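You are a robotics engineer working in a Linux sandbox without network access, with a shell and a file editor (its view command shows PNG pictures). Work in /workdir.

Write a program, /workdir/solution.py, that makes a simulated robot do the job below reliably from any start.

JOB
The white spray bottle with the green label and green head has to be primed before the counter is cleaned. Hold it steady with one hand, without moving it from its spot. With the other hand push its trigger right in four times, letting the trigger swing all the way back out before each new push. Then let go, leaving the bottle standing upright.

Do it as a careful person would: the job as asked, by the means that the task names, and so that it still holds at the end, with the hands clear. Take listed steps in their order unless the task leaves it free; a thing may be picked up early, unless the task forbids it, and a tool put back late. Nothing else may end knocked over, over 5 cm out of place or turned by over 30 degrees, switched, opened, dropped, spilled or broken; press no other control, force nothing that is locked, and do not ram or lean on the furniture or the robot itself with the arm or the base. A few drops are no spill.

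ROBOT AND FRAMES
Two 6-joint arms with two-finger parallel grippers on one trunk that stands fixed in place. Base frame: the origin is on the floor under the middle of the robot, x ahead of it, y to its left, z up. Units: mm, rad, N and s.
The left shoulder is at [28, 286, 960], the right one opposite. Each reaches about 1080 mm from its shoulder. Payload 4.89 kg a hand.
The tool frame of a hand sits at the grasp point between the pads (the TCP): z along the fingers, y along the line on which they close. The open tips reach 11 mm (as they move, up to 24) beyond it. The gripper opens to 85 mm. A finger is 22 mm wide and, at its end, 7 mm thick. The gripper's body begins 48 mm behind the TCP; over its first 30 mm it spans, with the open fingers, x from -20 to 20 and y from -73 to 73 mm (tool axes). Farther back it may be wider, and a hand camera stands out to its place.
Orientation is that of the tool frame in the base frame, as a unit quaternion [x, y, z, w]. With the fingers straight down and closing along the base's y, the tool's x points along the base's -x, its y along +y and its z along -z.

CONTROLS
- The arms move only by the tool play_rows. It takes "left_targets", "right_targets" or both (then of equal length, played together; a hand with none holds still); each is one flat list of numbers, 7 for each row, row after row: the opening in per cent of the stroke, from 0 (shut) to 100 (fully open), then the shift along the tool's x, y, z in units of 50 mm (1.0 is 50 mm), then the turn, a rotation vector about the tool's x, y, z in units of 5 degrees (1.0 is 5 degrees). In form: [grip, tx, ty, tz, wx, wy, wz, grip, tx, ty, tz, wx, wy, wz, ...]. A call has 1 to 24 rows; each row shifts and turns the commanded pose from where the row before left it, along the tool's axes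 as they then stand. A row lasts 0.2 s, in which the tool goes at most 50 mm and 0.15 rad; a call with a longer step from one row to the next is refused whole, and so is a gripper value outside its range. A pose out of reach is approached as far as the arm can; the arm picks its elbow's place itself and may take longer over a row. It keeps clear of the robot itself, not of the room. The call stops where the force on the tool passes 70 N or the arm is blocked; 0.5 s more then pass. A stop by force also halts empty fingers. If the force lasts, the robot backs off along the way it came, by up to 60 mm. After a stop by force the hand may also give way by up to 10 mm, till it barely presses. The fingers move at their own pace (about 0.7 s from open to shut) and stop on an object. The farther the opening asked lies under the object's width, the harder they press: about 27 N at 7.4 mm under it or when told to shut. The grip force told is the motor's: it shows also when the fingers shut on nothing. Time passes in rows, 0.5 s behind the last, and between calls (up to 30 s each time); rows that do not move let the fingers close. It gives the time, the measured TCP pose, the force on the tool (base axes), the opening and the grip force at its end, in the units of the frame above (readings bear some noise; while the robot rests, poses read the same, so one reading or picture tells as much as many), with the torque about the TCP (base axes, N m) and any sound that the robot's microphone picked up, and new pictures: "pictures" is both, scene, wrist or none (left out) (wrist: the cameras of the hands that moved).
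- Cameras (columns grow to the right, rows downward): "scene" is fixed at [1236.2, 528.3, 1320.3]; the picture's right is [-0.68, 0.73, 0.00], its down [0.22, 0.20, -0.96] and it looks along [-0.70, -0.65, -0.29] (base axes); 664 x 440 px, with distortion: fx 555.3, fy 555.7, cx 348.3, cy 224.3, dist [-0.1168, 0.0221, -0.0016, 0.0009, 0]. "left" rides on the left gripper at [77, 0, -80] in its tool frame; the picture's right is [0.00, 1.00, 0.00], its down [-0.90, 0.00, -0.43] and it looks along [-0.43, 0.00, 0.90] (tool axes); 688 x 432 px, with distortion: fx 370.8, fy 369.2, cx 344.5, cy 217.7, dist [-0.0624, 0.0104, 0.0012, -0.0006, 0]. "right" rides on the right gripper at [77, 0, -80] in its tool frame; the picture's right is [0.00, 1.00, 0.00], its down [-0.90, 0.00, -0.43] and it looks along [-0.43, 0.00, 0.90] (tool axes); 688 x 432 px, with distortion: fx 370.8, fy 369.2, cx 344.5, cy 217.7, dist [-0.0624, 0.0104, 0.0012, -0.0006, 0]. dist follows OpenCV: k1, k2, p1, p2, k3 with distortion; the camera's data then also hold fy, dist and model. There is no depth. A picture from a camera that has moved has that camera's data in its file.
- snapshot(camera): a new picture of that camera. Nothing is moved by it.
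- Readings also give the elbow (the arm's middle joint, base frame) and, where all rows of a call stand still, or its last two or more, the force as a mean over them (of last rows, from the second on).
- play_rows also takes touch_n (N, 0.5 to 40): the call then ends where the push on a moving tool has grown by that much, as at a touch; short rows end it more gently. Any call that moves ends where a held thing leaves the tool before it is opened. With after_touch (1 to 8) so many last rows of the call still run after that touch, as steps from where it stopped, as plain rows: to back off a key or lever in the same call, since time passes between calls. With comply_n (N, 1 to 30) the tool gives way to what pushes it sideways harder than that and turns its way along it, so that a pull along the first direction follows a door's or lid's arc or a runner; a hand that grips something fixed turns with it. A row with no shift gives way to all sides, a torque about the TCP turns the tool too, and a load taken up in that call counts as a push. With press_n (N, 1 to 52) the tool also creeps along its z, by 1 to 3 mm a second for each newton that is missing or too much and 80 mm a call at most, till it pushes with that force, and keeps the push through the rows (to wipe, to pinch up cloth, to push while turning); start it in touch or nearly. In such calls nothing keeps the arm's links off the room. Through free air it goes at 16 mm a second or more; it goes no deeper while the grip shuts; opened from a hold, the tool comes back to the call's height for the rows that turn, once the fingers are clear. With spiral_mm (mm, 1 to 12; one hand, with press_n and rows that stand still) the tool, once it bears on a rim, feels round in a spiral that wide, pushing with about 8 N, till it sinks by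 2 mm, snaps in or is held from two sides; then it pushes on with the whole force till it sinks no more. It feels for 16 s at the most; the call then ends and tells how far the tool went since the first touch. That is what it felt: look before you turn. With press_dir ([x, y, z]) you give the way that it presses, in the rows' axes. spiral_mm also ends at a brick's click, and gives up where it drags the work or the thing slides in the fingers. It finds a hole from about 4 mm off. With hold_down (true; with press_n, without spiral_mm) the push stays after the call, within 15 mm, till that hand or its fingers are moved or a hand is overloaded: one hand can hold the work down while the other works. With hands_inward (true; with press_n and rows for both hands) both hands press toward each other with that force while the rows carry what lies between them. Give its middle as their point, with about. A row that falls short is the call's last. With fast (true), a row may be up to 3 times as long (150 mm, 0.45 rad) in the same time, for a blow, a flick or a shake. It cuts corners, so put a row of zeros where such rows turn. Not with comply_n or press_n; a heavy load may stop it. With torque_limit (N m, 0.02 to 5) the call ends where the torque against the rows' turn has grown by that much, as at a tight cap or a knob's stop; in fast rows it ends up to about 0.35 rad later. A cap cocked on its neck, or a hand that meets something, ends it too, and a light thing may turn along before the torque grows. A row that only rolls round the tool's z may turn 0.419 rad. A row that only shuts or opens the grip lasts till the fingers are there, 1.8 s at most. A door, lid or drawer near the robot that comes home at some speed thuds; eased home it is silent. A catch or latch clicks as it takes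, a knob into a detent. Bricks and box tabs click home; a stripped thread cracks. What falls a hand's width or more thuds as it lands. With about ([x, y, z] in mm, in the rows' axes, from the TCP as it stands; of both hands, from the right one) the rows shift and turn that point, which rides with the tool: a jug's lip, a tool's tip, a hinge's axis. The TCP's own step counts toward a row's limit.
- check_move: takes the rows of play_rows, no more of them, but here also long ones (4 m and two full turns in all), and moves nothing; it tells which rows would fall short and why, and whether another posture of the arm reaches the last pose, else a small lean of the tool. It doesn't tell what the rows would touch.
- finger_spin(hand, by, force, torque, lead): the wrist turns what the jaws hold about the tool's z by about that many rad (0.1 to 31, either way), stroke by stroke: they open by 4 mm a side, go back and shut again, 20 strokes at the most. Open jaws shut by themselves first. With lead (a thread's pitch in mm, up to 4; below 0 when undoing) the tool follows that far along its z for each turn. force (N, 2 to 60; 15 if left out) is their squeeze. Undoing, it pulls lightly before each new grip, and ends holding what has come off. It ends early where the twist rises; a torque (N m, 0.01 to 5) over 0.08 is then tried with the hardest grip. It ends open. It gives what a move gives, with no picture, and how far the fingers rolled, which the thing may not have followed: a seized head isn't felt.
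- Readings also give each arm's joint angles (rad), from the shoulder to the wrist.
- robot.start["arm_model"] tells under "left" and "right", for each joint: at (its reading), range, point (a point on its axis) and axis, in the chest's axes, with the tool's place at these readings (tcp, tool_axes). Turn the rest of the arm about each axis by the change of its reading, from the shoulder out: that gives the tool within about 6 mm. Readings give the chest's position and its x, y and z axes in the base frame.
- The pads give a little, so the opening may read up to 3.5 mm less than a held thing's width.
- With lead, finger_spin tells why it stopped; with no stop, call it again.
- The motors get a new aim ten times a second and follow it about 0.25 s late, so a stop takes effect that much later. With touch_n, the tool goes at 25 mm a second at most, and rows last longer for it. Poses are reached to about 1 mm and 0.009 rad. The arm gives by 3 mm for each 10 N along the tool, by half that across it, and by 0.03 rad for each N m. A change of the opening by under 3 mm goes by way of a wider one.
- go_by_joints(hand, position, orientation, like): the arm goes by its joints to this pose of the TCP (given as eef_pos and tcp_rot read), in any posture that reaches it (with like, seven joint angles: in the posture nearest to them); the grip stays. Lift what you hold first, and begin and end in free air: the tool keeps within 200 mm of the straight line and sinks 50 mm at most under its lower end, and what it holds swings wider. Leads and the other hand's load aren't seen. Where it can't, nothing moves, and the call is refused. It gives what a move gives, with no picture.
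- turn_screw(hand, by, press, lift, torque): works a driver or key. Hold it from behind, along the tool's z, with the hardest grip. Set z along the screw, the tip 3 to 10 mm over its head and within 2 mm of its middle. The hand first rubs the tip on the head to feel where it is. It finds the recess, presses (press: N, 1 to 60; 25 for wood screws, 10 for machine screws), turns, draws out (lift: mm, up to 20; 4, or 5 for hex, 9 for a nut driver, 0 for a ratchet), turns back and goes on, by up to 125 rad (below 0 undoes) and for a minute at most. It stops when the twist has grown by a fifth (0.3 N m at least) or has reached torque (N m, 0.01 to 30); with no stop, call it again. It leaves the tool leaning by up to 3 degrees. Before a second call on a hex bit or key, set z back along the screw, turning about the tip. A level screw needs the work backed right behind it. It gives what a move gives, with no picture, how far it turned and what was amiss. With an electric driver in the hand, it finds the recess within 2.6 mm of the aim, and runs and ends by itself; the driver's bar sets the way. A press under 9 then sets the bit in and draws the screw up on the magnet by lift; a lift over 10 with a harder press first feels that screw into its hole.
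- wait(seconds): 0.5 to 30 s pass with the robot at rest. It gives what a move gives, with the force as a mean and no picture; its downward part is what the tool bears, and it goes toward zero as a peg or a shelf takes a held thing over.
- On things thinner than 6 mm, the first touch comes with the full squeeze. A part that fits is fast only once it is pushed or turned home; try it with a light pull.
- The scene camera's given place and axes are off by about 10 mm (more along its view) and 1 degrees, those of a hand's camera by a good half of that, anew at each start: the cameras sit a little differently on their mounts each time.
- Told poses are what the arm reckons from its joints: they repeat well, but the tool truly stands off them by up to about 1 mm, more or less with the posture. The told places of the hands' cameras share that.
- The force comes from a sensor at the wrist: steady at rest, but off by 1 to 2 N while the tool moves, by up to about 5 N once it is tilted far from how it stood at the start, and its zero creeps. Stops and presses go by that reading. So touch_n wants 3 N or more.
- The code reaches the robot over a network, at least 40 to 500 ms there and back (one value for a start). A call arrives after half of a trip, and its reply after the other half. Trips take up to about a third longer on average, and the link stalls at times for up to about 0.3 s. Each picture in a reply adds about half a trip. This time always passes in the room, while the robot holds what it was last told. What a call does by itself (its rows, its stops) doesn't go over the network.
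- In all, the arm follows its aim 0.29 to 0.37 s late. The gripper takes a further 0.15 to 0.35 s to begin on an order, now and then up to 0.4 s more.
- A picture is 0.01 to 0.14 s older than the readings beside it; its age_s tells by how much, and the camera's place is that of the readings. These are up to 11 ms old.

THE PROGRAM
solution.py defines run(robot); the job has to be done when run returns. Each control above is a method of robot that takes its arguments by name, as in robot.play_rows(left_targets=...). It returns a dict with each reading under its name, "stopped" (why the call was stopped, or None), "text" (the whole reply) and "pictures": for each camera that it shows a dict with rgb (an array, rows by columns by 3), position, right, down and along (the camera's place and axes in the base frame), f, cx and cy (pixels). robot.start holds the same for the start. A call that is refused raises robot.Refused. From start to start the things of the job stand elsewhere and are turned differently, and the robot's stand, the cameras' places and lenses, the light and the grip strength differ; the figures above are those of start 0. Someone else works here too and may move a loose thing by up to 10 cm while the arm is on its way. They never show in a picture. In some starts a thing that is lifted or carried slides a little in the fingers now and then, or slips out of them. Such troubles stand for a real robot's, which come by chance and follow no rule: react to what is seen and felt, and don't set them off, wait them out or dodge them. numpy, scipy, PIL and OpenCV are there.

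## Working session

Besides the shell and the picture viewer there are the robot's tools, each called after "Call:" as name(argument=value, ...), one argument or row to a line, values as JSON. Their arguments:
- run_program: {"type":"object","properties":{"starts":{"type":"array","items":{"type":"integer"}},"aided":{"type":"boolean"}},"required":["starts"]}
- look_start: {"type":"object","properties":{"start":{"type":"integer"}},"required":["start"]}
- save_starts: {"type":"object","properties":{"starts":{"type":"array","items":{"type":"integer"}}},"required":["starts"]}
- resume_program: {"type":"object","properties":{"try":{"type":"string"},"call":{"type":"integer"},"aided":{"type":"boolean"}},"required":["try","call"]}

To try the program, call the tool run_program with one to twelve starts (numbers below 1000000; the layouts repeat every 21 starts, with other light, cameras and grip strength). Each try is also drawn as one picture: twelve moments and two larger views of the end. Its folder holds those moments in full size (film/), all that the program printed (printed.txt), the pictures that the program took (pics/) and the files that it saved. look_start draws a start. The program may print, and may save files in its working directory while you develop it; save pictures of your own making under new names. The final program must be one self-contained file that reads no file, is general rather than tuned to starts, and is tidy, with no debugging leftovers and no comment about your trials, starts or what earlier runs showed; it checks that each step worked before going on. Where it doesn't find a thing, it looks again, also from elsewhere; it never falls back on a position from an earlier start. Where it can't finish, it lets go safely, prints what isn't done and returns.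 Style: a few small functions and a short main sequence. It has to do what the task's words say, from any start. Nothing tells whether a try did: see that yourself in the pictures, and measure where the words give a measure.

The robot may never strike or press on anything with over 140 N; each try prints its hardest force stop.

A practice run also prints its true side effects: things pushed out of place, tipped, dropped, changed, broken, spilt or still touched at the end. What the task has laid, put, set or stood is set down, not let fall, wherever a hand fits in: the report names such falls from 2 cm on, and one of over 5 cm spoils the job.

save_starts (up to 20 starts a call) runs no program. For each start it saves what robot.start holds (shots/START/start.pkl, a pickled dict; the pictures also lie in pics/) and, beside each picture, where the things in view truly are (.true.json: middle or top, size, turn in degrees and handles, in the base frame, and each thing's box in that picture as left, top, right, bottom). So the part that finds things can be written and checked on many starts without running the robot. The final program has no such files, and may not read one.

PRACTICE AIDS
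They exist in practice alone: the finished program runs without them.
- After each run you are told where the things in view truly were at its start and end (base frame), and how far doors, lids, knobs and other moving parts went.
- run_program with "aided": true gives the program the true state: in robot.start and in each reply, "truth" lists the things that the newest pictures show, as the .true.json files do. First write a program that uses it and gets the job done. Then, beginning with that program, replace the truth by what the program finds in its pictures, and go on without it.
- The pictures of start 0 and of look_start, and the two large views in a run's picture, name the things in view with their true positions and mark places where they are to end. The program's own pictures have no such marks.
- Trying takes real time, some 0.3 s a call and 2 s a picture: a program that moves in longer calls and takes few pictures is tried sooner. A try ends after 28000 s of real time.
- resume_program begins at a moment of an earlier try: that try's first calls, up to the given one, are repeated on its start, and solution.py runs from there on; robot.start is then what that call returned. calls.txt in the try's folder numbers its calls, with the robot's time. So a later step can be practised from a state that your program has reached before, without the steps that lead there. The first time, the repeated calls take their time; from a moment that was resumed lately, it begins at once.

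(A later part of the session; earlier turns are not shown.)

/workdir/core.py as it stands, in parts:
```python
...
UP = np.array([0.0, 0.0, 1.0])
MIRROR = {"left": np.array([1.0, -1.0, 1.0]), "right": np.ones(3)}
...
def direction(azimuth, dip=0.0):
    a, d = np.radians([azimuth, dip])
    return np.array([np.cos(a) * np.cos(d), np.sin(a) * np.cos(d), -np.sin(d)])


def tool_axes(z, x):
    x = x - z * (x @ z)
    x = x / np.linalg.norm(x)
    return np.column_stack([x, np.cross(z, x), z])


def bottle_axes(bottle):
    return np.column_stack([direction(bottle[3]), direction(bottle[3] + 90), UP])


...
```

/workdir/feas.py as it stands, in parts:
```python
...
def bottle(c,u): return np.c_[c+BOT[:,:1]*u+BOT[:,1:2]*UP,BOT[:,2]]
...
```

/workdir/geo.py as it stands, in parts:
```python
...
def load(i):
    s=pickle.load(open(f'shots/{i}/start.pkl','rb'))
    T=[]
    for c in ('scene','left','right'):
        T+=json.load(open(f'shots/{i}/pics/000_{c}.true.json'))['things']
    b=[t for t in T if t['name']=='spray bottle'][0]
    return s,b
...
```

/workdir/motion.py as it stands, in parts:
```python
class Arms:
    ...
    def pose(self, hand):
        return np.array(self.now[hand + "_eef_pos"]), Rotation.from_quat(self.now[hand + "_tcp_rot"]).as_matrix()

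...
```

Call:
run_program(
  starts=[1,3,4,5,6,7],
  aided=true,
)

```text
start 1: the program ran to its end; ended at 83 s after 54 calls; force stops 0; side effects: none; picture: runs/005_start1/film.png
truly, at the start (base frame, mm): spray bottle middle [859.0, 214.0, 1035.0], turned -6.0 degrees; sponge middle [670.0, -160.0, 916.0]; lane four send button middle [911.0, 388.0, 902.0], slid to -0.0 (shut 0.0, open 2.0)
truly, at the end (base frame, mm): spray bottle middle [862.0, 215.0, 1035.0], turned -6.0 degrees; spray bottle trigger middle [825.0, 219.0, 1125.0], turned to -0.0 degrees (shut 0.0, open 20.0); lane five send button middle [929.0, 156.0, 902.0], slid to -0.0 (shut 0.0, open 2.0); sponge middle [670.0, -160.0, 916.0]; lane six send button middle [963.0, -77.0, 902.0], slid to -0.0 (shut 0.0, open 2.0); lane four send button middle [911.0, 388.0, 902.0], slid to -0.0 (shut 0.0, open 2.0)
truly, parts that move: lane four send button slides from 0 (shut) to 2 (open) mm: -0 at the start, -0 to -0 on the way, -0 at the end; spray bottle trigger turns from 0 (shut) to 20 (open) degrees: -0 at the start, -0 to 20 on the way, -0 at the end; lane five send button slides from 0 (shut) to 2 (open) mm: -0 at the start, -0 to -0 on the way, -0 at the end; lane six send button slides from 0 (shut) to 2 (open) mm: -0 at the start, -0 to -0 on the way, -0 at the end
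START {'name': 'spray bottle', 'centre': [859.0, 214.0, 1035.0], 'size': [111.0, 58.0, 270.0], 'yaw': -6.0, 'tilt': 0, 'foot_top_z': [900.0, 1170.0]}
LOOK survey 8.5 [859.0, 214.0, 1035.0] -6.0 0 -0.0
score 73 hold left head at [ -7.  -0. 259.] az 180 dip 70 camx [ 0.9  0.  -0.3] m 38 | push az 75 dip 10 camx [ 0.   0.2 -1. ] m 37 | gap 33
LOOK standoff 20.1 [859.0, 214.0, 1035.0] -6.0 0 -0.0
LOOK in 23.9 [859.0, 214.0, 1035.0] -6.0 0 -0.0
gap 23.9 [0.84 0.79 1.1 ] 28.7
DOWN 0 [0. 0. 0.]
LOOK pre 28.8 [859.0, 214.0, 1035.0] -6.0 0 -0.0
PUSH 16 -11.1 -2.1 [ 8.   0.3 -2.7] [-8.3  0.1  0.7] [[861.0, 214.0, 1035.0], 11.2] ['heard: click'] click
PUSH 18 -12.6 -2.1 [ 8.7  0.  -2.9] [-8.5  0.2  0.8] [[861.0, 214.0, 1035.0], 13.5] [] None
PUSH 20 -14.0 -2.1 [ 9.   0.4 -3.3] [-8.5  0.3  0.8] [[861.0, 214.0, 1035.0], 15.7] [] None
PUSH 22 -15.9 -2.2 [ 9.6  1.  -2.7] [-8.9  0.2  0.6] [[861.0, 214.0, 1035.0], 19.0] [] None
PUSH 24 -17.0 -2.6 [13.   1.2 -2.7] [-11.   -0.3   0.6] [[861.0, 214.0, 1035.0], 20.0] [] None
PUSH 25 -16.8 -3.0 [15.4  1.9 -3.2] [-13.1  -0.8   0.8] [[862.0, 214.0, 1035.0], 20.0] [] None
BACK [-0.2 -0.2 -0.3] [-0.1  0.1 -0. ] [([861.0, 214.0, 1035.0], 0), (-0.0, None)] None
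BACK [ 0.2 -1.4  0.1] [ 0.1  0.1 -0. ] [([861.0, 214.0, 1035.0], 1), (-0.0, None)] None
BACK [ 0.4 -1.8  0.2] [-0.  -0.  -0.1] [([861.0, 214.0, 1035.0], 1), (-0.0, None)] None
PUSH 16 -10.5 -1.9 [ 8.1  1.9 -3.6] [-9.  -1.4  1.8] [[861.0, 215.0, 1035.0], 9.6] ['heard: click'] click
PUSH 18 -12.4 -2.0 [ 8.7  2.5 -5.3] [-9.5 -1.9  1.8] [[861.0, 215.0, 1035.0], 12.6] [] None
PUSH 20 -13.8 -2.1 [ 9.1  3.4 -5.1] [-9.8 -2.2  1.8] [[861.0, 215.0, 1035.0], 14.9] [] None
PUSH 22 -15.3 -2.1 [ 9.5  2.  -4. ] [-10.1  -1.5   1.9] [[861.0, 215.0, 1035.0], 17.5] [] None
PUSH 24 -17.2 -2.2 [ 9.9  2.3 -4. ] [-10.5  -1.8   2. ] [[861.0, 215.0, 1035.0], 20.0] [] None
PUSH 25 -17.4 -2.7 [14.8  3.  -5.2] [-13.4  -2.1   2.3] [[862.0, 215.0, 1035.0], 20.0] [] None
BACK [ 1.1 -3.2 -0.1] [-0.4 -0.2 -0.1] [([860.0, 214.0, 1035.0], 1), (-0.0, None)] None
LOOK end 82.6 [862.0, 215.0, 1035.0] -6.0 0 -0.0

start 3: the program ran to its end; ended at 94 s after 62 calls; force stops 0; side effects: none; picture: runs/005_start3/film.png
truly, at the start (base frame, mm): spray bottle middle [755.0, -50.0, 1035.0], turned -105.0 degrees; spray bottle trigger middle [764.0, -14.0, 1125.0], turned to -0.0 degrees (shut 0.0, open 20.0); sponge middle [670.0, -210.0, 916.0]; coaster middle [700.0, -420.0, 915.0], turned -76.0 degrees; coaster middle [700.0, -420.0, 909.0], turned -83.0 degrees; coaster middle [700.0, -420.0, 903.0], turned -90.0 degrees
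truly, at the end (base frame, mm): spray bottle middle [755.0, -55.0, 1035.0], turned -105.0 degrees; spray bottle trigger middle [764.0, -19.0, 1125.0], turned to -0.0 degrees (shut 0.0, open 20.0); lane five send button middle [929.0, 106.0, 902.0], slid to -0.0 (shut 0.0, open 2.0); sponge middle [670.0, -210.0, 916.0]; sugar syrup pump middle [965.0, -410.0, 1093.0], slid to -0.0 (shut 0.0, open 18.0); lane four send button middle [911.0, 338.0, 902.0], slid to -0.0 (shut 0.0, open 2.0); lane six send button middle [963.0, -127.0, 902.0], slid to -0.0 (shut 0.0, open 2.0)
truly, parts that move: spray bottle trigger turns from 0 (shut) to 20 (open) degrees: -0 at the start, -0 to 20 on the way, -0 at the end; sugar syrup pump slides from 0 (shut) to 18 (open) mm: -0 at the start, -0 to -0 on the way, -0 at the end; lane six send button slides from 0 (shut) to 2 (open) mm: -0 at the start, -0 to -0 on the way, -0 at the end; lane five send button slides from 0 (shut) to 2 (open) mm: -0 at the start, -0 to -0 on the way, -0 at the end; lane four send button slides from 0 (shut) to 2 (open) mm: -0 at the start, -0 to -0 on the way, -0 at the end
START {'name': 'spray bottle', 'centre': [755.0, -50.0, 1035.0], 'size': [111.0, 58.0, 270.0], 'yaw': -105.0, 'tilt': 0, 'foot_top_z': [900.0, 1170.0]}
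LOOK survey 8.2 [755.0, -50.0, 1035.0] -105.0 0 -0.0
score 73 hold right head at [ -9.   0. 259.] az -0 dip 70 camx [-0.9 -0.  -0.3] m 37 | push az 75 dip 10 camx [ 0.   0.2 -1. ] m 36 | gap 29
LOOK standoff 20.5 [755.0, -50.0, 1035.0] -105.0 0 -0.0
LOOK in 24.3 [755.0, -50.0, 1035.0] -105.0 0 -0.0
gap 23.9 [-0.46  1.03 -0.11] 31.7
DOWN 0 [0. 0. 0.]
LOOK pre 29.3 [755.0, -50.0, 1035.0] -105.0 0 -0.0
PUSH 16 -11.3 -1.6 [ 7.1  0.5 -1.9] [-5.3 -0.6 -0.8] [[755.0, -51.0, 1035.0], 8.5] [] None
PUSH 18 -13.3 -1.8 [ 7.6  0.5 -2.5] [-6.  -0.6 -0.8] [[755.0, -52.0, 1035.0], 11.4] ['heard: click'] click
PUSH 20 -14.9 -1.9 [ 8.3 -0.3 -2.4] [-6.4 -0.3 -0.8] [[755.0, -52.0, 1035.0], 13.9] [] None
PUSH 22 -16.6 -2.1 [ 8.6 -0.3 -2.2] [-7.5 -0.5 -0.7] [[755.0, -52.0, 1035.0], 16.3] [] None
PUSH 24 -18.1 -2.2 [ 9.6 -0.2 -1.9] [-7.7 -0.5 -0.7] [[755.0, -52.0, 1035.0], 18.6] [] None
PUSH 25 -19.2 -2.4 [10.1  0.1 -2.1] [-8.3 -0.6 -0.8] [[755.0, -52.0, 1035.0], 20.0] [] None
PUSH 27 -19.0 -3.2 [11.5  0.5 -2.2] [-10.   -0.8  -0.7] [[755.0, -53.0, 1035.0], 20.0] [] None
PUSH 29 -19.3 -3.9 [13.6 -0.3 -2.2] [-12.1  -0.1  -0.7] [[755.0, -54.0, 1035.0], 20.0] [] None
BACK [ 0.2 -1.1  0. ] [-0.3 -0.5 -0.1] [([755.0, -53.0, 1035.0], 1), (-0.0, None)] None
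BACK [ 0.3 -1.7  0.3] [ 0.1 -0.1 -0.2] [([755.0, -53.0, 1035.0], 1), (-0.0, None)] None
BACK [ 0.6 -2.9  0.2] [-0.6 -0.1 -0.2] [([755.0, -53.0, 1035.0], 1), (-0.0, None)] None
PUSH 16 -9.7 -2.3 [ 6.7  0.5 -1.1] [-7.3 -0.9  0.6] [[755.0, -54.0, 1035.0], 4.9] [] None
PUSH 18 -11.9 -2.5 [ 7.9  0.6 -2.5] [-7.9 -1.1  0.6] [[755.0, -54.0, 1035.0], 8.3] [] None
PUSH 20 -13.2 -2.5 [ 8.3  0.3 -2.1] [-8.2 -0.8  0.4] [[755.0, -54.0, 1035.0], 10.4] ['heard: click'] click
PUSH 22 -15.3 -2.7 [ 9.   0.9 -2.5] [-8.9 -1.   0.1] [[755.0, -54.0, 1035.0], 13.7] [] None
PUSH 24 -16.6 -2.7 [ 9.   0.3 -1.9] [-9.2 -0.6 -0.2] [[755.0, -54.0, 1035.0], 15.4] [] None
PUSH 25 -17.7 -3.1 [ 9.3  0.9 -2. ] [-9.6 -1.  -0.3] [[755.0, -54.0, 1035.0], 17.9] [] None
PUSH 27 -19.2 -3.1 [10.   1.  -2.1] [-9.9 -1.5 -0.4] [[755.0, -54.0, 1035.0], 20.0] [] None
PUSH 29 -19.2 -3.8 [13.8  2.1 -2.2] [-12.   -1.9  -0.7] [[755.0, -55.0, 1035.0], 20.0] [] None
BACK [ 0.5 -3.8  0.2] [-0.4 -0.2 -0.8] [([755.0, -53.0, 1035.0], 1), (-0.0, None)] None
LOOK end 93.3 [755.0, -55.0, 1035.0] -105.0 0 -0.0

start 4: the program ran to its end; ended at 94 s after 54 calls; force stops 0; side effects: none; picture: runs/005_start4/film.png
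truly, at the start (base frame, mm): spray bottle middle [642.0, -63.0, 1035.0], turned -64.0 degrees; spray bottle trigger middle [626.0, -30.0, 1125.0], turned to -0.0 degrees (shut 0.0, open 20.0); sponge middle [670.0, -210.0, 916.0]; coaster middle [700.0, -420.0, 915.0], turned -76.0 degrees; coaster middle [700.0, -420.0, 909.0], turned -83.0 degrees; coaster middle [700.0, -420.0, 903.0], turned -90.0 degrees
truly, at the end (base frame, mm): spray bottle middle [646.0, -67.0, 1035.0], turned -64.0 degrees; spray bottle trigger middle [629.0, -34.0, 1125.0], turned to -0.0 degrees (shut 0.0, open 20.0); sponge middle [670.0, -210.0, 916.0]
truly, parts that move: spray bottle trigger turns from 0 (shut) to 20 (open) degrees: -0 at the start, -0 to 20 on the way, -0 at the end; lane five send button slides from 0 (shut) to 2 (open) mm: -0 at the start, -0 to -0 on the way, -0 at the end
START {'name': 'spray bottle', 'centre': [642.0, -63.0, 1035.0], 'size': [111.0, 58.0, 270.0], 'yaw': -64.0, 'tilt': 0, 'foot_top_z': [900.0, 1170.0]}
LOOK survey 9.5 [642.0, -63.0, 1035.0] -64.0 0 -0.0
score 74 hold right head at [ -8.  -0. 259.] az 180 dip 90 camx [-1. -0.  0.] m 27 | push az 75 dip 10 camx [ 0.   0.2 -1. ] m 36 | gap 31
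LOOK standoff 22.6 [642.0, -63.0, 1035.0] -64.0 0 -0.0
LOOK in 27.5 [642.0, -63.0, 1035.0] -64.0 0 -0.0
gap 24.0 [-0.37  0.17  0.54] 32.2
DOWN 1 [-0.2  -0.41  3.49]
LOOK pre 35.0 [642.0, -63.0, 1035.0] -64.0 0 -0.0
PUSH 16 -12.3 -1.5 [ 9.   0.8 -3.4] [-6.  -1.4 -0.1] [[643.0, -64.0, 1035.0], 14.7] ['heard: click'] click
PUSH 18 -14.2 -1.8 [10.   1.2 -3.6] [-7.  -1.4 -0.2] [[643.0, -64.0, 1035.0], 17.3] [] None
PUSH 20 -15.7 -1.9 [10.5  1.1 -3.2] [-7.3 -1.6 -0.2] [[643.0, -64.0, 1035.0], 19.7] [] None
PUSH 22 -16.1 -3.0 [11.   0.4 -3.6] [-9.  -1.7  0.1] [[644.0, -65.0, 1035.0], 20.0] [] None
PUSH 24 -16.1 -3.9 [14.1  0.8 -3.3] [-10.9  -1.8  -0. ] [[645.0, -66.0, 1035.0], 20.0] [] None
BACK [-0.5 -1.1  0.6] [-0.7 -0.4  0.7] [([644.0, -65.0, 1035.0], 1), (-0.0, None)] None
BACK [-0.1 -2.3  0.1] [-0.6  0.   0.2] [([644.0, -65.0, 1035.0], 1), (-0.0, None)] None
BACK [ 0.3 -3.2  0.1] [-0.5 -0.6  0.5] [([644.0, -65.0, 1035.0], 1), (-0.0, None)] None
PUSH 16 -10.6 -3.3 [ 7.8 -0.2 -3.4] [-9.6 -1.8  0.8] [[645.0, -66.0, 1035.0], 10.6] ['heard: click'] click
PUSH 18 -12.0 -3.4 [ 8.6 -0.7 -3. ] [-9.4 -1.5  0.3] [[645.0, -66.0, 1035.0], 12.7] [] None
PUSH 20 -13.8 -3.5 [ 9.6  0.1 -2.4] [-9.8 -1.4  0.2] [[645.0, -66.0, 1035.0], 15.7] [] None
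PUSH 22 -15.4 -3.6 [10.2 -0.  -2.4] [-10.5  -2.    0.2] [[645.0, -66.0, 1035.0], 18.3] [] None
PUSH 24 -16.5 -3.9 [11.2  0.  -3. ] [-11.4  -1.8   0.2] [[645.0, -67.0, 1035.0], 20.0] [] None
PUSH 25 -16.2 -5.0 [16.1  0.9 -3.8] [-14.8  -2.1  -0.2] [[645.0, -67.0, 1035.0], 20.0] [] None
BACK [ 0.8 -4.5  0.1] [ 0.3 -0.1 -0.1] [([644.0, -65.0, 1035.0], 1), (-0.0, None)] None
LOOK end 93.6 [646.0, -67.0, 1035.0] -64.0 0 -0.0

start 5: the program ran to its end; ended at 90 s after 58 calls; force stops 0; side effects: none; picture: runs/005_start5/film.png
truly, at the start (base frame, mm): spray bottle middle [628.0, -55.0, 1035.0], turned -32.0 degrees; spray bottle trigger middle [597.0, -35.0, 1125.0], turned to -0.0 degrees (shut 0.0, open 20.0); sponge middle [670.0, -210.0, 916.0]; coaster middle [700.0, -420.0, 915.0], turned -76.0 degrees; coaster middle [700.0, -420.0, 909.0], turned -83.0 degrees; coaster middle [700.0, -420.0, 903.0], turned -90.0 degrees
truly, at the end (base frame, mm): spray bottle middle [634.0, -57.0, 1035.0], turned -32.0 degrees; spray bottle trigger middle [603.0, -37.0, 1125.0], turned to -0.0 degrees (shut 0.0, open 20.0); sponge middle [670.0, -210.0, 916.0]; coaster middle [700.0, -420.0, 915.0], turned -76.0 degrees; coaster middle [700.0, -420.0, 909.0], turned -83.0 degrees; coaster middle [700.0, -420.0, 903.0], turned -90.0 degrees
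truly, parts that move: spray bottle trigger turns from 0 (shut) to 20 (open) degrees: -0 at the start, -0 to 20 on the way, -0 at the end; lane six send button slides from 0 (shut) to 2 (open) mm: -0 at the start, -0 to -0 on the way, -0 at the end; lane five send button slides from 0 (shut) to 2 (open) mm: -0 at the start, -0 to -0 on the way, -0 at the end
START {'name': 'spray bottle', 'centre': [628.0, -55.0, 1035.0], 'size': [111.0, 58.0, 270.0], 'yaw': -32.0, 'tilt': 0, 'foot_top_z': [900.0, 1170.0]}
LOOK survey 8.7 [628.0, -55.0, 1035.0] -32.0 0 -0.0
score 73 hold left head at [ -7.  -0. 259.] az 180 dip 80 camx [ 1.  -0.  -0.2] m 38 | push az 75 dip 10 camx [ 0.   0.2 -1. ] m 35 | gap 32
LOOK standoff 21.1 [628.0, -55.0, 1035.0] -32.0 0 -0.0
LOOK in 25.2 [628.0, -55.0, 1035.0] -32.0 0 -0.0
gap 24.1 [ 0.69 -0.03 -0.04] 21.6
DOWN 0 [0. 0. 0.]
LOOK pre 30.2 [628.0, -55.0, 1035.0] -32.0 0 -0.0
PUSH 16 -11.4 -2.4 [ 8.6  0.2 -2.7] [-7.2 -0.3  1. ] [[630.0, -56.0, 1035.0], 10.0] ['heard: click'] click
PUSH 18 -13.1 -2.1 [ 9.   0.5 -2.4] [-7.5  0.6  0.7] [[630.0, -56.0, 1035.0], 12.7] [] None
PUSH 20 -14.6 -2.2 [ 9.5  0.5 -2.2] [-8.   0.6  0.4] [[630.0, -56.0, 1035.0], 15.2] [] None
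PUSH 22 -15.9 -2.2 [ 9.9 -0.1 -2.8] [-8.2  0.5  0.6] [[630.0, -56.0, 1035.0], 17.2] [] None
PUSH 24 -17.5 -3.2 [10.5  0.6 -3.3] [-10.   -0.3   1. ] [[631.0, -56.0, 1035.0], 19.8] [] None
PUSH 25 -17.7 -3.5 [11.9 -0.1 -4.2] [-10.9  -0.5   0.7] [[631.0, -56.0, 1035.0], 20.0] [] None
PUSH 27 -17.7 -4.3 [15.8  0.6 -4.1] [-14.9  -0.7   0.3] [[632.0, -56.0, 1035.0], 20.0] [] None
BACK [ 0.   0.1 -0.1] [-0.2 -0.9 -0.2] [([631.0, -56.0, 1035.0], 1), (-0.0, None)] None
BACK [ 0.1 -0.6  0. ] [ 0.1  0.  -0.2] [([631.0, -56.0, 1036.0], 1), (-0.0, None)] None
BACK [ 0.8 -0.3  0.4] [-0.2 -0.4  0.1] [([631.0, -56.0, 1036.0], 1), (-0.0, None)] None
PUSH 16 -11.0 -2.1 [ 7.9  0.3 -3.9] [-7.9 -0.6  2.2] [[632.0, -56.0, 1036.0], 9.1] [] None
PUSH 18 -12.2 -2.2 [ 8.5  1.6 -4.5] [-8.1 -1.2  2. ] [[632.0, -56.0, 1035.0], 11.0] ['heard: click'] click
PUSH 20 -13.8 -2.3 [ 8.8  1.2 -5.5] [-8.9 -1.6  2.1] [[632.0, -56.0, 1035.0], 13.7] [] None
PUSH 22 -15.4 -2.3 [ 9.3  1.4 -5.6] [-8.9 -1.8  1.9] [[632.0, -56.0, 1035.0], 16.1] [] None
PUSH 24 -17.2 -2.4 [ 9.9  1.  -6. ] [-9.6 -1.6  1.8] [[632.0, -56.0, 1035.0], 19.0] [] None
PUSH 25 -18.0 -2.7 [11.4  1.8 -5.8] [-10.5  -1.9   1.9] [[632.0, -56.0, 1035.0], 20.0] [] None
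PUSH 27 -18.2 -3.1 [14.   2.4 -6.6] [-13.1  -2.5   2. ] [[633.0, -56.0, 1035.0], 20.0] [] None
BACK [ 0.6 -0.9  0.5] [ 0.7  0.2 -0.4] [([631.0, -56.0, 1036.0], 1), (-0.0, None)] None
LOOK end 90.0 [634.0, -57.0, 1035.0] -32.0 0 -0.0

start 6: the program ran to its end; ended at 107 s after 59 calls; force stops 0; side effects: none; picture: runs/005_start6/film.png
truly, at the start (base frame, mm): spray bottle middle [818.0, 162.0, 1035.0], turned 39.0 degrees; spray bottle trigger middle [790.0, 139.0, 1125.0], turned to -0.0 degrees (shut 0.0, open 20.0); sponge middle [670.0, -210.0, 916.0]
truly, at the end (base frame, mm): spray bottle middle [823.0, 165.0, 1035.0], turned 39.0 degrees; spray bottle trigger middle [795.0, 142.0, 1125.0], turned to -0.0 degrees (shut 0.0, open 20.0); lane five send button middle [929.0, 106.0, 902.0], slid to -0.0 (shut 0.0, open 2.0); lane four send button middle [911.0, 339.0, 902.0], slid to -0.0 (shut 0.0, open 2.0); sponge middle [670.0, -210.0, 916.0]
truly, parts that move: spray bottle trigger turns from 0 (shut) to 20 (open) degrees: -0 at the start, -0 to 20 on the way, -0 at the end; lane five send button slides from 0 (shut) to 2 (open) mm: -0 at the start, -0 to -0 on the way, -0 at the end; lane four send button slides from 0 (shut) to 2 (open) mm: -0 at the start, -0 to -0 on the way, -0 at the end; lane six send button slides from 0 (shut) to 2 (open) mm: -0 at the start, -0 to -0 on the way, -0 at the end; sugar syrup pump slides from 0 (shut) to 18 (open) mm: -0 at the start, -0 to -0 on the way, -0 at the end
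START {'name': 'spray bottle', 'centre': [818.0, 162.0, 1035.0], 'size': [111.0, 58.0, 270.0], 'yaw': 39.0, 'tilt': 0, 'foot_top_z': [900.0, 1170.0]}
LOOK survey 9.4 [818.0, 162.0, 1035.0] 39.0 0 -0.0
score 71 hold left head at [ -6.  -0. 258.] az 180 dip 60 camx [-0.9 -0.   0.5] m 43 | push az -60 dip 10 camx [ 0.1 -0.2 -1. ] m 25 | gap 35
LOOK standoff 28.6 [818.0, 162.0, 1035.0] 39.0 0 -0.0
LOOK in 33.4 [818.0, 162.0, 1035.0] 39.0 0 -0.0
gap 23.9 [-0.43  0.74 -2.43] 34.0
DOWN 0 [0. 0. 0.]
LOOK pre 39.4 [819.0, 162.0, 1035.0] 39.0 0 -0.0
PUSH 16 -11.8 -2.6 [ 8.2 -0.1 -2.6] [-6.8  1.   0.4] [[821.0, 163.0, 1035.0], 10.4] ['heard: click'] click
PUSH 18 -13.5 -2.8 [ 8.4 -0.5 -4.5] [-7.4  1.2  0.3] [[821.0, 164.0, 1035.0], 12.7] [] None
PUSH 20 -15.4 -2.9 [ 8.8 -0.6 -5.6] [-7.7  1.4  0.4] [[821.0, 164.0, 1035.0], 15.7] [] None
PUSH 22 -16.7 -3.0 [ 9.4 -0.4 -5.8] [-8.   1.3  0.4] [[821.0, 164.0, 1035.0], 17.9] [] None
PUSH 24 -18.1 -3.0 [ 9.7 -0.7 -5.6] [-8.4  1.3  0.3] [[821.0, 164.0, 1035.0], 20.0] [] None
PUSH 25 -18.3 -4.3 [12.6 -0.5 -5.6] [-12.    1.7   0.5] [[822.0, 165.0, 1035.0], 20.0] [] None
PUSH 27 -18.1 -5.7 [15.  -0.9 -5.5] [-14.7   1.6   0.7] [[823.0, 165.0, 1035.0], 20.0] [] None
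BACK [ 0.5  1.7 -0.9] [-0.7  0.9  0.1] [([821.0, 164.0, 1036.0], 1), (-0.0, None)] None
BACK [ 0.5  1.4 -0.8] [-0.9  0.6  0.1] [([821.0, 164.0, 1036.0], 1), (-0.0, None)] None
BACK [ 1.2  2.  -1.4] [-1.3  0.3  0.4] [([821.0, 164.0, 1035.0], 1), (-0.0, None)] None
PUSH 16 -10.2 -2.9 [ 7.7  0.1 -4.6] [-7.7  1.3  1.4] [[822.0, 164.0, 1035.0], 6.9] [] None
PUSH 18 -11.4 -2.9 [ 7.7  0.2 -3.5] [-7.9  1.2  1.6] [[822.0, 164.0, 1035.0], 9.3] [] None
PUSH 20 -13.6 -3.1 [ 7.5 -0.2 -3.5] [-8.2  1.1  1.5] [[822.0, 165.0, 1035.0], 12.1] ['heard: click'] click
PUSH 22 -14.8 -3.2 [ 8.1  0.6 -4.5] [-8.5  1.1  1.6] [[822.0, 165.0, 1035.0], 14.1] [] None
PUSH 24 -17.0 -3.4 [ 9.2 -0.  -6. ] [-8.9  1.4  1.5] [[822.0, 165.0, 1035.0], 17.7] [] None
PUSH 25 -18.2 -3.5 [ 9.2 -0.5 -5.2] [-9.1  1.3  1.6] [[822.0, 165.0, 1035.0], 19.5] [] None
PUSH 27 -18.4 -4.4 [13.5 -1.  -5.8] [-12.3   1.5   1.8] [[823.0, 165.0, 1035.0], 20.0] [] None
BACK [ 1.9  2.6 -0.8] [-0.1  1.1 -0.9] [([821.0, 164.0, 1035.0], 1), (-0.0, None)] None
LOOK end 106.1 [823.0, 165.0, 1035.0] 39.0 0 -0.0

start 7: the program ran to its end; ended at 97 s after 63 calls; force stops 0; side effects: none; picture: runs/005_start7/film.png
truly, at the start (base frame, mm): spray bottle middle [900.0, -81.0, 1035.0], turned -137.0 degrees; spray bottle trigger middle [927.0, -57.0, 1125.0], turned to -0.0 degrees (shut 0.0, open 20.0); sponge middle [770.0, -210.0, 916.0]
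truly, at the end (base frame, mm): spray bottle middle [898.0, -83.0, 1035.0], turned -137.0 degrees; spray bottle trigger middle [924.0, -58.0, 1125.0], turned to -0.0 degrees (shut 0.0, open 20.0); lane five send button middle [1029.0, 106.0, 902.0], slid to -0.0 (shut 0.0, open 2.0); lane six send button middle [1063.0, -127.0, 902.0], slid to -0.0 (shut 0.0, open 2.0); sponge middle [770.0, -210.0, 916.0]; lane four send button middle [1011.0, 338.0, 902.0], slid to -0.0 (shut 0.0, open 2.0); sugar syrup pump middle [1065.0, -410.0, 1093.0], slid to -0.0 (shut 0.0, open 18.0)
truly, parts that move: spray bottle trigger turns from 0 (shut) to 20 (open) degrees: -0 at the start, -0 to 20 on the way, -0 at the end; sugar syrup pump slides from 0 (shut) to 18 (open) mm: -0 at the start, -0 to -0 on the way, -0 at the end; lane six send button slides from 0 (shut) to 2 (open) mm: -0 at the start, -0 to -0 on the way, -0 at the end; lane five send button slides from 0 (shut) to 2 (open) mm: -0 at the start, -0 to -0 on the way, -0 at the end; lane four send button slides from 0 (shut) to 2 (open) mm: -0 at the start, -0 to -0 on the way, -0 at the end
START {'name': 'spray bottle', 'centre': [900.0, -81.0, 1035.0], 'size': [111.0, 58.0, 270.0], 'yaw': -137.0, 'tilt': 0, 'foot_top_z': [900.0, 1170.0]}
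LOOK survey 8.2 [900.0, -81.0, 1035.0] -137.0 0 -0.0
score 72 hold right head at [-10.   0. 258.] az -0 dip 60 camx [-0.9 -0.  -0.5] m 44 | push az 75 dip 10 camx [ 0.   0.2 -1. ] m 38 | gap 29
LOOK standoff 20.4 [900.0, -81.0, 1035.0] -137.0 0 -0.0
LOOK in 24.2 [900.0, -81.0, 1035.0] -137.0 0 -0.0
gap 24.0 [-0.96 -1.29  0.05] 33.9
DOWN 1 [0.78 0.34 3.34]
LOOK pre 30.6 [900.0, -81.0, 1035.0] -137.0 0 -0.0
PUSH 16 -12.0 -0.6 [ 7.9 -1.4 -0.2] [-5.7  1.9 -0.7] [[899.0, -82.0, 1035.0], 9.6] [] None
PUSH 18 -12.7 -0.7 [ 8.1 -1.4 -1.1] [-6.   1.6 -0.9] [[899.0, -82.0, 1035.0], 11.4] ['heard: click'] click
PUSH 20 -14.7 -0.8 [ 9.1 -1.2 -0.7] [-6.5  1.6 -0.8] [[899.0, -82.0, 1035.0], 14.1] [] None
PUSH 22 -15.8 -0.9 [ 9.6 -1.4 -0.8] [-7.1  2.  -0.8] [[899.0, -82.0, 1035.0], 16.4] [] None
PUSH 24 -17.4 -0.9 [10.3 -1.2 -0.2] [-7.3  2.1 -1. ] [[899.0, -82.0, 1035.0], 18.4] [] None
PUSH 25 -18.4 -1.1 [12.1 -2.  -0.4] [-8.7  2.3 -1.4] [[899.0, -82.0, 1035.0], 20.0] [] None
PUSH 27 -18.6 -2.2 [12.9 -2.1 -2.4] [-11.4   2.5  -0.9] [[898.0, -83.0, 1035.0], 20.0] [] None
PUSH 29 -18.8 -2.7 [15.8 -3.  -2. ] [-13.4   2.3  -0.6] [[897.0, -83.0, 1035.0], 20.0] [] None
BACK [-0.1 -0.4 -0.3] [-0.3 -0.2  0.6] [([898.0, -82.0, 1035.0], 0), (-0.0, None)] None
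BACK [-0.1 -1.1  0. ] [ 0.2 -0.7  0.6] [([898.0, -82.0, 1035.0], 0), (-0.0, None)] None
BACK [ 0.6 -2.1  0. ] [-0.5 -0.2  0.3] [([898.0, -82.0, 1035.0], 0), (-0.0, None)] None
PUSH 16 -9.7 -1.8 [ 7.2 -2.5  0. ] [-8.7  1.6 -0.5] [[898.0, -83.0, 1035.0], 5.9] [] None
PUSH 18 -11.3 -1.8 [ 8.1 -2.9 -0.2] [-9.1  1.9 -0.7] [[898.0, -83.0, 1035.0], 8.5] [] None
PUSH 20 -12.6 -1.8 [ 8.5 -2.6 -0.8] [-9.5  2.3 -0.7] [[898.0, -83.0, 1035.0], 10.5] ['heard: click'] click
PUSH 22 -14.0 -1.9 [ 9.1 -2.7 -2.4] [-9.8  2.6 -0.8] [[898.0, -83.0, 1035.0], 12.9] [] None
PUSH 24 -15.9 -1.9 [ 9.7 -1.9 -2.9] [-10.3   2.2  -0.9] [[898.0, -83.0, 1035.0], 15.7] [] None
PUSH 25 -17.1 -1.9 [10.  -3.2 -2.2] [-10.8   2.9  -1. ] [[898.0, -83.0, 1035.0], 17.9] [] None
PUSH 27 -18.2 -2.1 [10.7 -1.5 -2.6] [-11.    1.6  -0.8] [[898.0, -83.0, 1035.0], 19.8] [] None
PUSH 29 -18.5 -2.2 [14.7 -2.1 -2.2] [-12.    2.2  -1. ] [[898.0, -83.0, 1035.0], 20.0] [] None
BACK [ 1.3 -2.1 -0.1] [ 0.2 -0.2  0.2] [([898.0, -82.0, 1035.0], 0), (-0.0, None)] None
LOOK end 96.2 [898.0, -83.0, 1035.0] -137.0 0 -0.0
```

```bash
cd /workdir; cat > vision.py <<'E'


def disc(height, half_length, half_width):
    angles = np.linspace(0, 2 * np.pi, 16, endpoint=False)
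    return np.column_stack([half_length * np.cos(angles), half_width * np.sin(angles), np.full(16, height)])


def prism(outline, half_width):
    return np.array([(u, v, z) for u, z in outline for v in (-half_width, half_width)], float)


# Convex pieces of the bottle's top as (is green, corners): x toward the nozzle, z up from the foot, under the neck.
PIECES = [
    (1, np.vstack([disc(208, 16.5, 16.5), disc(228, 16.5, 16.5)])),
    (1, np.vstack([disc(228, 11, 11), disc(238, 11, 11)])),
    (1, prism([(45, 249), (58, 249), (58, 267), (45, 267)], 9.5)),
    (1, prism([(32, 243), (40, 246), (47, 222), (39, 222)], 6.5)),
    (1, prism([(39, 222), (47, 222), (44, 202), (38, 202)], 6.5)),
    (0, prism([(22, 240), (45, 247), (45, 270), (22, 269)], 12.5)),
    (0, prism([(0, 238), (22, 240), (22, 269), (0, 269)], 12.5)),
    (0, prism([(-18, 236), (0, 238), (0, 269), (-18, 268)], 12.5)),
    (0, prism([(-18, 236), (-18, 268), (-31, 263), (-40, 231), (-34, 226)], 12.5)),
    (0, np.vstack([disc(185, 14, 14), disc(208, 14, 14)])),
]
HEAD_MIDDLE = np.array([15.0, 0.0, 235.0])
PATCH, GRAIN = 150, 0.75


def greenness(picture):
    red, green, blue = cv2.split(cv2.GaussianBlur(picture["rgb"].astype(np.float32), (0, 0), 0.7))
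    return np.clip(((green - np.maximum(red, blue)) / (green + 10) - 0.1) / 0.16, 0, 1)


def sample(picture, image, points):
    """The image's values where the camera sees these points (rows by columns by 3); 0 out of view."""
    x, y, depth = np.moveaxis((points - picture["position"]) @ np.array([picture[k] for k in ("right", "down", "along")]).T, -1, 0)
    x, y = (np.clip(c / np.maximum(depth, 1), -1.5, 1.5) for c in (x, y))
    k1, k2, p1, p2, k3 = picture["dist"]
    r2 = x * x + y * y
    gain = 1 + r2 * (k1 + r2 * (k2 + r2 * k3))
    column = picture["cx"] + picture["f"] * (x * gain + 2 * p1 * x * y + p2 * (r2 + 2 * x * x))
    row = picture["cy"] + picture["fy"] * (y * gain + 2 * p2 * x * y + p1 * (r2 + 2 * y * y))
    return cv2.remap(image, column.astype(np.float32), row.astype(np.float32), cv2.INTER_LINEAR) * (depth > 20)


class View:
    """A square through the bottle's head that faces one camera: the green seen on it and the green expected."""

    def __init__(self, picture, bottle):
        self.eye = np.array(picture["position"])
        ray = bottle[:3] + bottle_axes(bottle) @ HEAD_MIDDLE - self.eye
        self.range = np.linalg.norm(ray)
        self.axes = tool_axes(ray / self.range, np.array(picture["right"]))
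        self.size = int(PATCH / GRAIN)
        across, down = (np.indices((self.size, self.size))[::-1] - self.size / 2) * GRAIN
        self.points = self.eye + ray + across[..., None] * self.axes[:, 0] + down[..., None] * self.axes[:, 1]
        self.seen = sample(picture, greenness(picture), self.points).astype(np.float32)

    def expected(self, bottle, slip=0.0):
        turn, origin = bottle_axes(bottle).T @ self.axes, (bottle[:3] - self.eye) @ self.axes + slip
        pieces = [(green, corners @ turn + origin) for green, corners in PIECES]
        image = np.zeros((self.size, self.size), np.float32)
        for green, corners in sorted(pieces, key=lambda piece: -np.linalg.norm(piece[1].mean(axis=0))):
            outline = corners[:, :2] / corners[:, 2:] * self.range / GRAIN + self.size / 2
            cv2.fillConvexPoly(image, cv2.convexHull(np.int32(np.round(16 * outline))), green, shift=4)
        return image
E
cat > vdata.py <<'E'
import pickle,glob,sys
exec(open('core.py').read()+open('vision.py').read())
def tb(e):
    b=e['b']; phi=b['yaw']+180
    return np.r_[np.array(b['centre'])-135*UP-2.5*direction(phi),phi]
def logs(pat='runs/00[45]_*'):
    return {d:pickle.load(open(d+'/log.pkl','rb')) for d in sorted(glob.glob(pat)) if glob.glob(d+'/log.pkl')}
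def overlay(pic,V,exp,S=2):
    im=np.dstack([sample(pic,pic['rgb'][...,k].astype(np.float32),V.points) for k in range(3)])
    im=cv2.resize((255*(im/255)**.6).astype('uint8'),None,fx=S,fy=S,interpolation=cv2.INTER_CUBIC)
    for m,col in ((V.seen,(0,0,255)),(exp,(255,0,0))):
        cs,_=cv2.findContours((cv2.resize(m,None,fx=S,fy=S)>.5).astype('uint8'),cv2.RETR_LIST,cv2.CHAIN_APPROX_NONE); cv2.drawContours(im,cs,-1,col,1)
    return im
def sheet(ims,n,name='a.png'):
    ims=ims+[ims[0]*0]*(-len(ims)%n)
    cv2.imwrite(name,np.vstack([np.hstack(ims[i:i+n]) for i in range(0,len(ims),n)])[:,:,::-1])
if __name__=='__main__':
    ims=[]
    for d,L in logs().items():
        e=[e for e in L if e['tag']=='standoff'][0]
        for c in ('left','right'):
            V=View(e['pics'][c],tb(e)); ims.append(overlay(e['pics'][c],V,V.expected(tb(e))))
    sheet(ims,5)
E
python3 vdata.py
```

```text
(no output)
```

View /workdir/a.png

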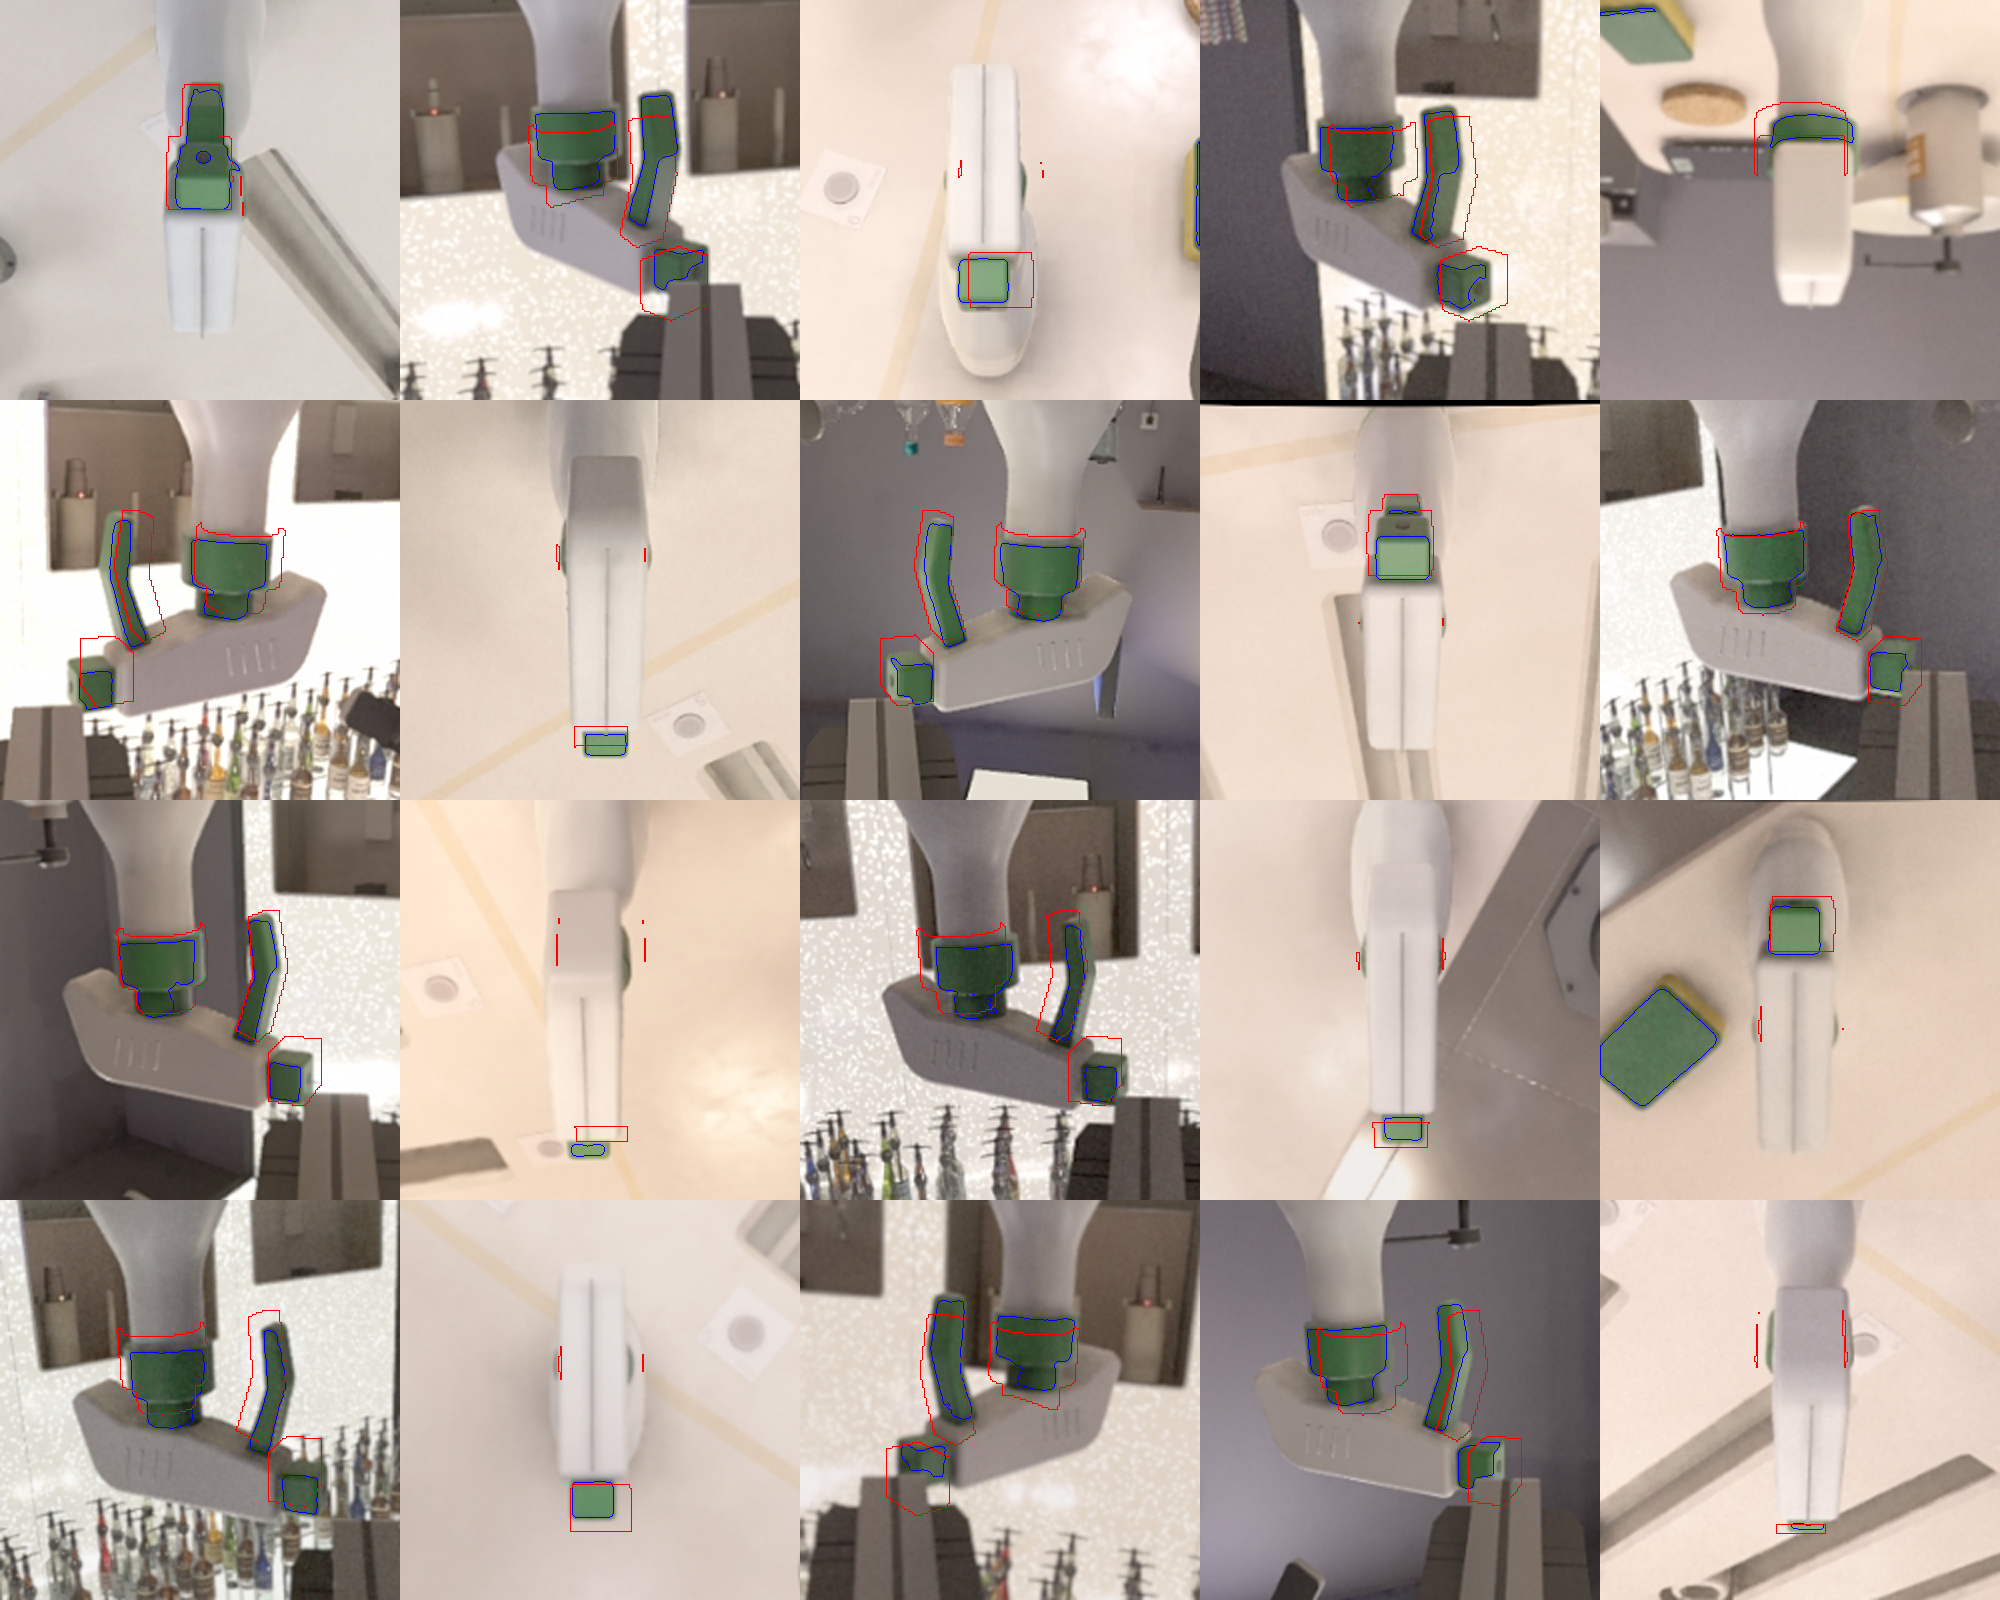

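```bash
cd /workdir; python3 - <<'E'
s=open('vision.py').read()
a=s.index("def greenness"); b=s.index("def sample")
s=s[:a]+'''def greenness(picture):
    rgb = cv2.GaussianBlur(picture["rgb"].astype(np.float32), (0, 0), 0.7)
    cast = np.median((rgb + 1) / (rgb[..., 1:2] + 1), axis=(0, 1))
    red, green, blue = cv2.split(rgb / np.float32([cast[0], 1, 1]))
    return np.clip(((green - np.maximum(red, blue)) / (green + 15) - 0.06) / 0.14, 0, 1)


'''+s[b:]
s+='''

def camera_error(pictures, position, axes, debug=None):
    """How far a hand's camera sits from its told place (tool axes), judged by where it sees the open fingertips.

    The pictures are taken with open fingers before different backgrounds, the last one at the given pose."""
    light = np.max([grey / np.percentile(grey, 80) for grey in (np.float32(p["rgb"].max(axis=2)) for p in pictures)], axis=0)
    xs, ys = np.arange(-3, 28, 0.25), np.arange(-64, 64, 0.25)
    plane = np.stack(np.broadcast_arrays(xs[:, None], ys, TIP_REACH), axis=-1)
    dark = sample(pictures[-1], light.astype(np.float32), position + plane @ axes.T) < 0.6
    if debug is not None: debug.append(sample(pictures[-1], light.astype(np.float32), position + plane @ axes.T))
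    inner = [side * (64 - 0.25 * np.median(np.cumprod(np.maximum.accumulate(np.zeros(1))+1)[0]*0+dark[:16, ys * side > 0].sum(axis=1))) for side in (-1, 1)]
    return inner
'''
open('vision.py','w').write(s.split("\n\ndef camera_error")[0])
E
cat > tcal.py <<'E'
from vdata import *
import json
ims=[]
for d,L in logs().items():
    n=int(d.split('start')[1]); st=pickle.load(open(f'shots/{n}/start.pkl','rb'))
    e=L[0]
    for h in MIRROR:
        pics=[st['pictures'][h],e['pics'][h]]
        position=np.array(e['now'][h+'_eef_pos']); axes=Rotation.from_quat(e['now'][h+'_tcp_rot']).as_matrix()
        light = np.max([grey / np.percentile(grey, 80) for grey in (np.float32(p["rgb"].max(axis=2)) for p in pics)], axis=0)
        xs, ys = np.arange(-25, 28, 0.25), np.arange(-64, 64, 0.25)
        plane = np.stack(np.broadcast_arrays(xs[:, None], ys, 11), axis=-1)
        v=sample(pics[-1], light.astype(np.float32), position + plane @ axes.T)
        im=np.dstack([np.clip(v*220,0,255).astype('uint8')]*3)
        cs,_=cv2.findContours((v<.6).astype('uint8'),cv2.RETR_LIST,cv2.CHAIN_APPROX_NONE); cv2.drawContours(im,cs,-1,(0,0,255),1)
        for y0 in (-50,42.5): cv2.rectangle(im,(int((y0+64)*4),14*4),(int((y0+7.5+64)*4),36*4),(255,0,0),1)
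        ims.append(im)
sheet(ims,4)
E
python3 tcal.py
```

```text
(no output)
```

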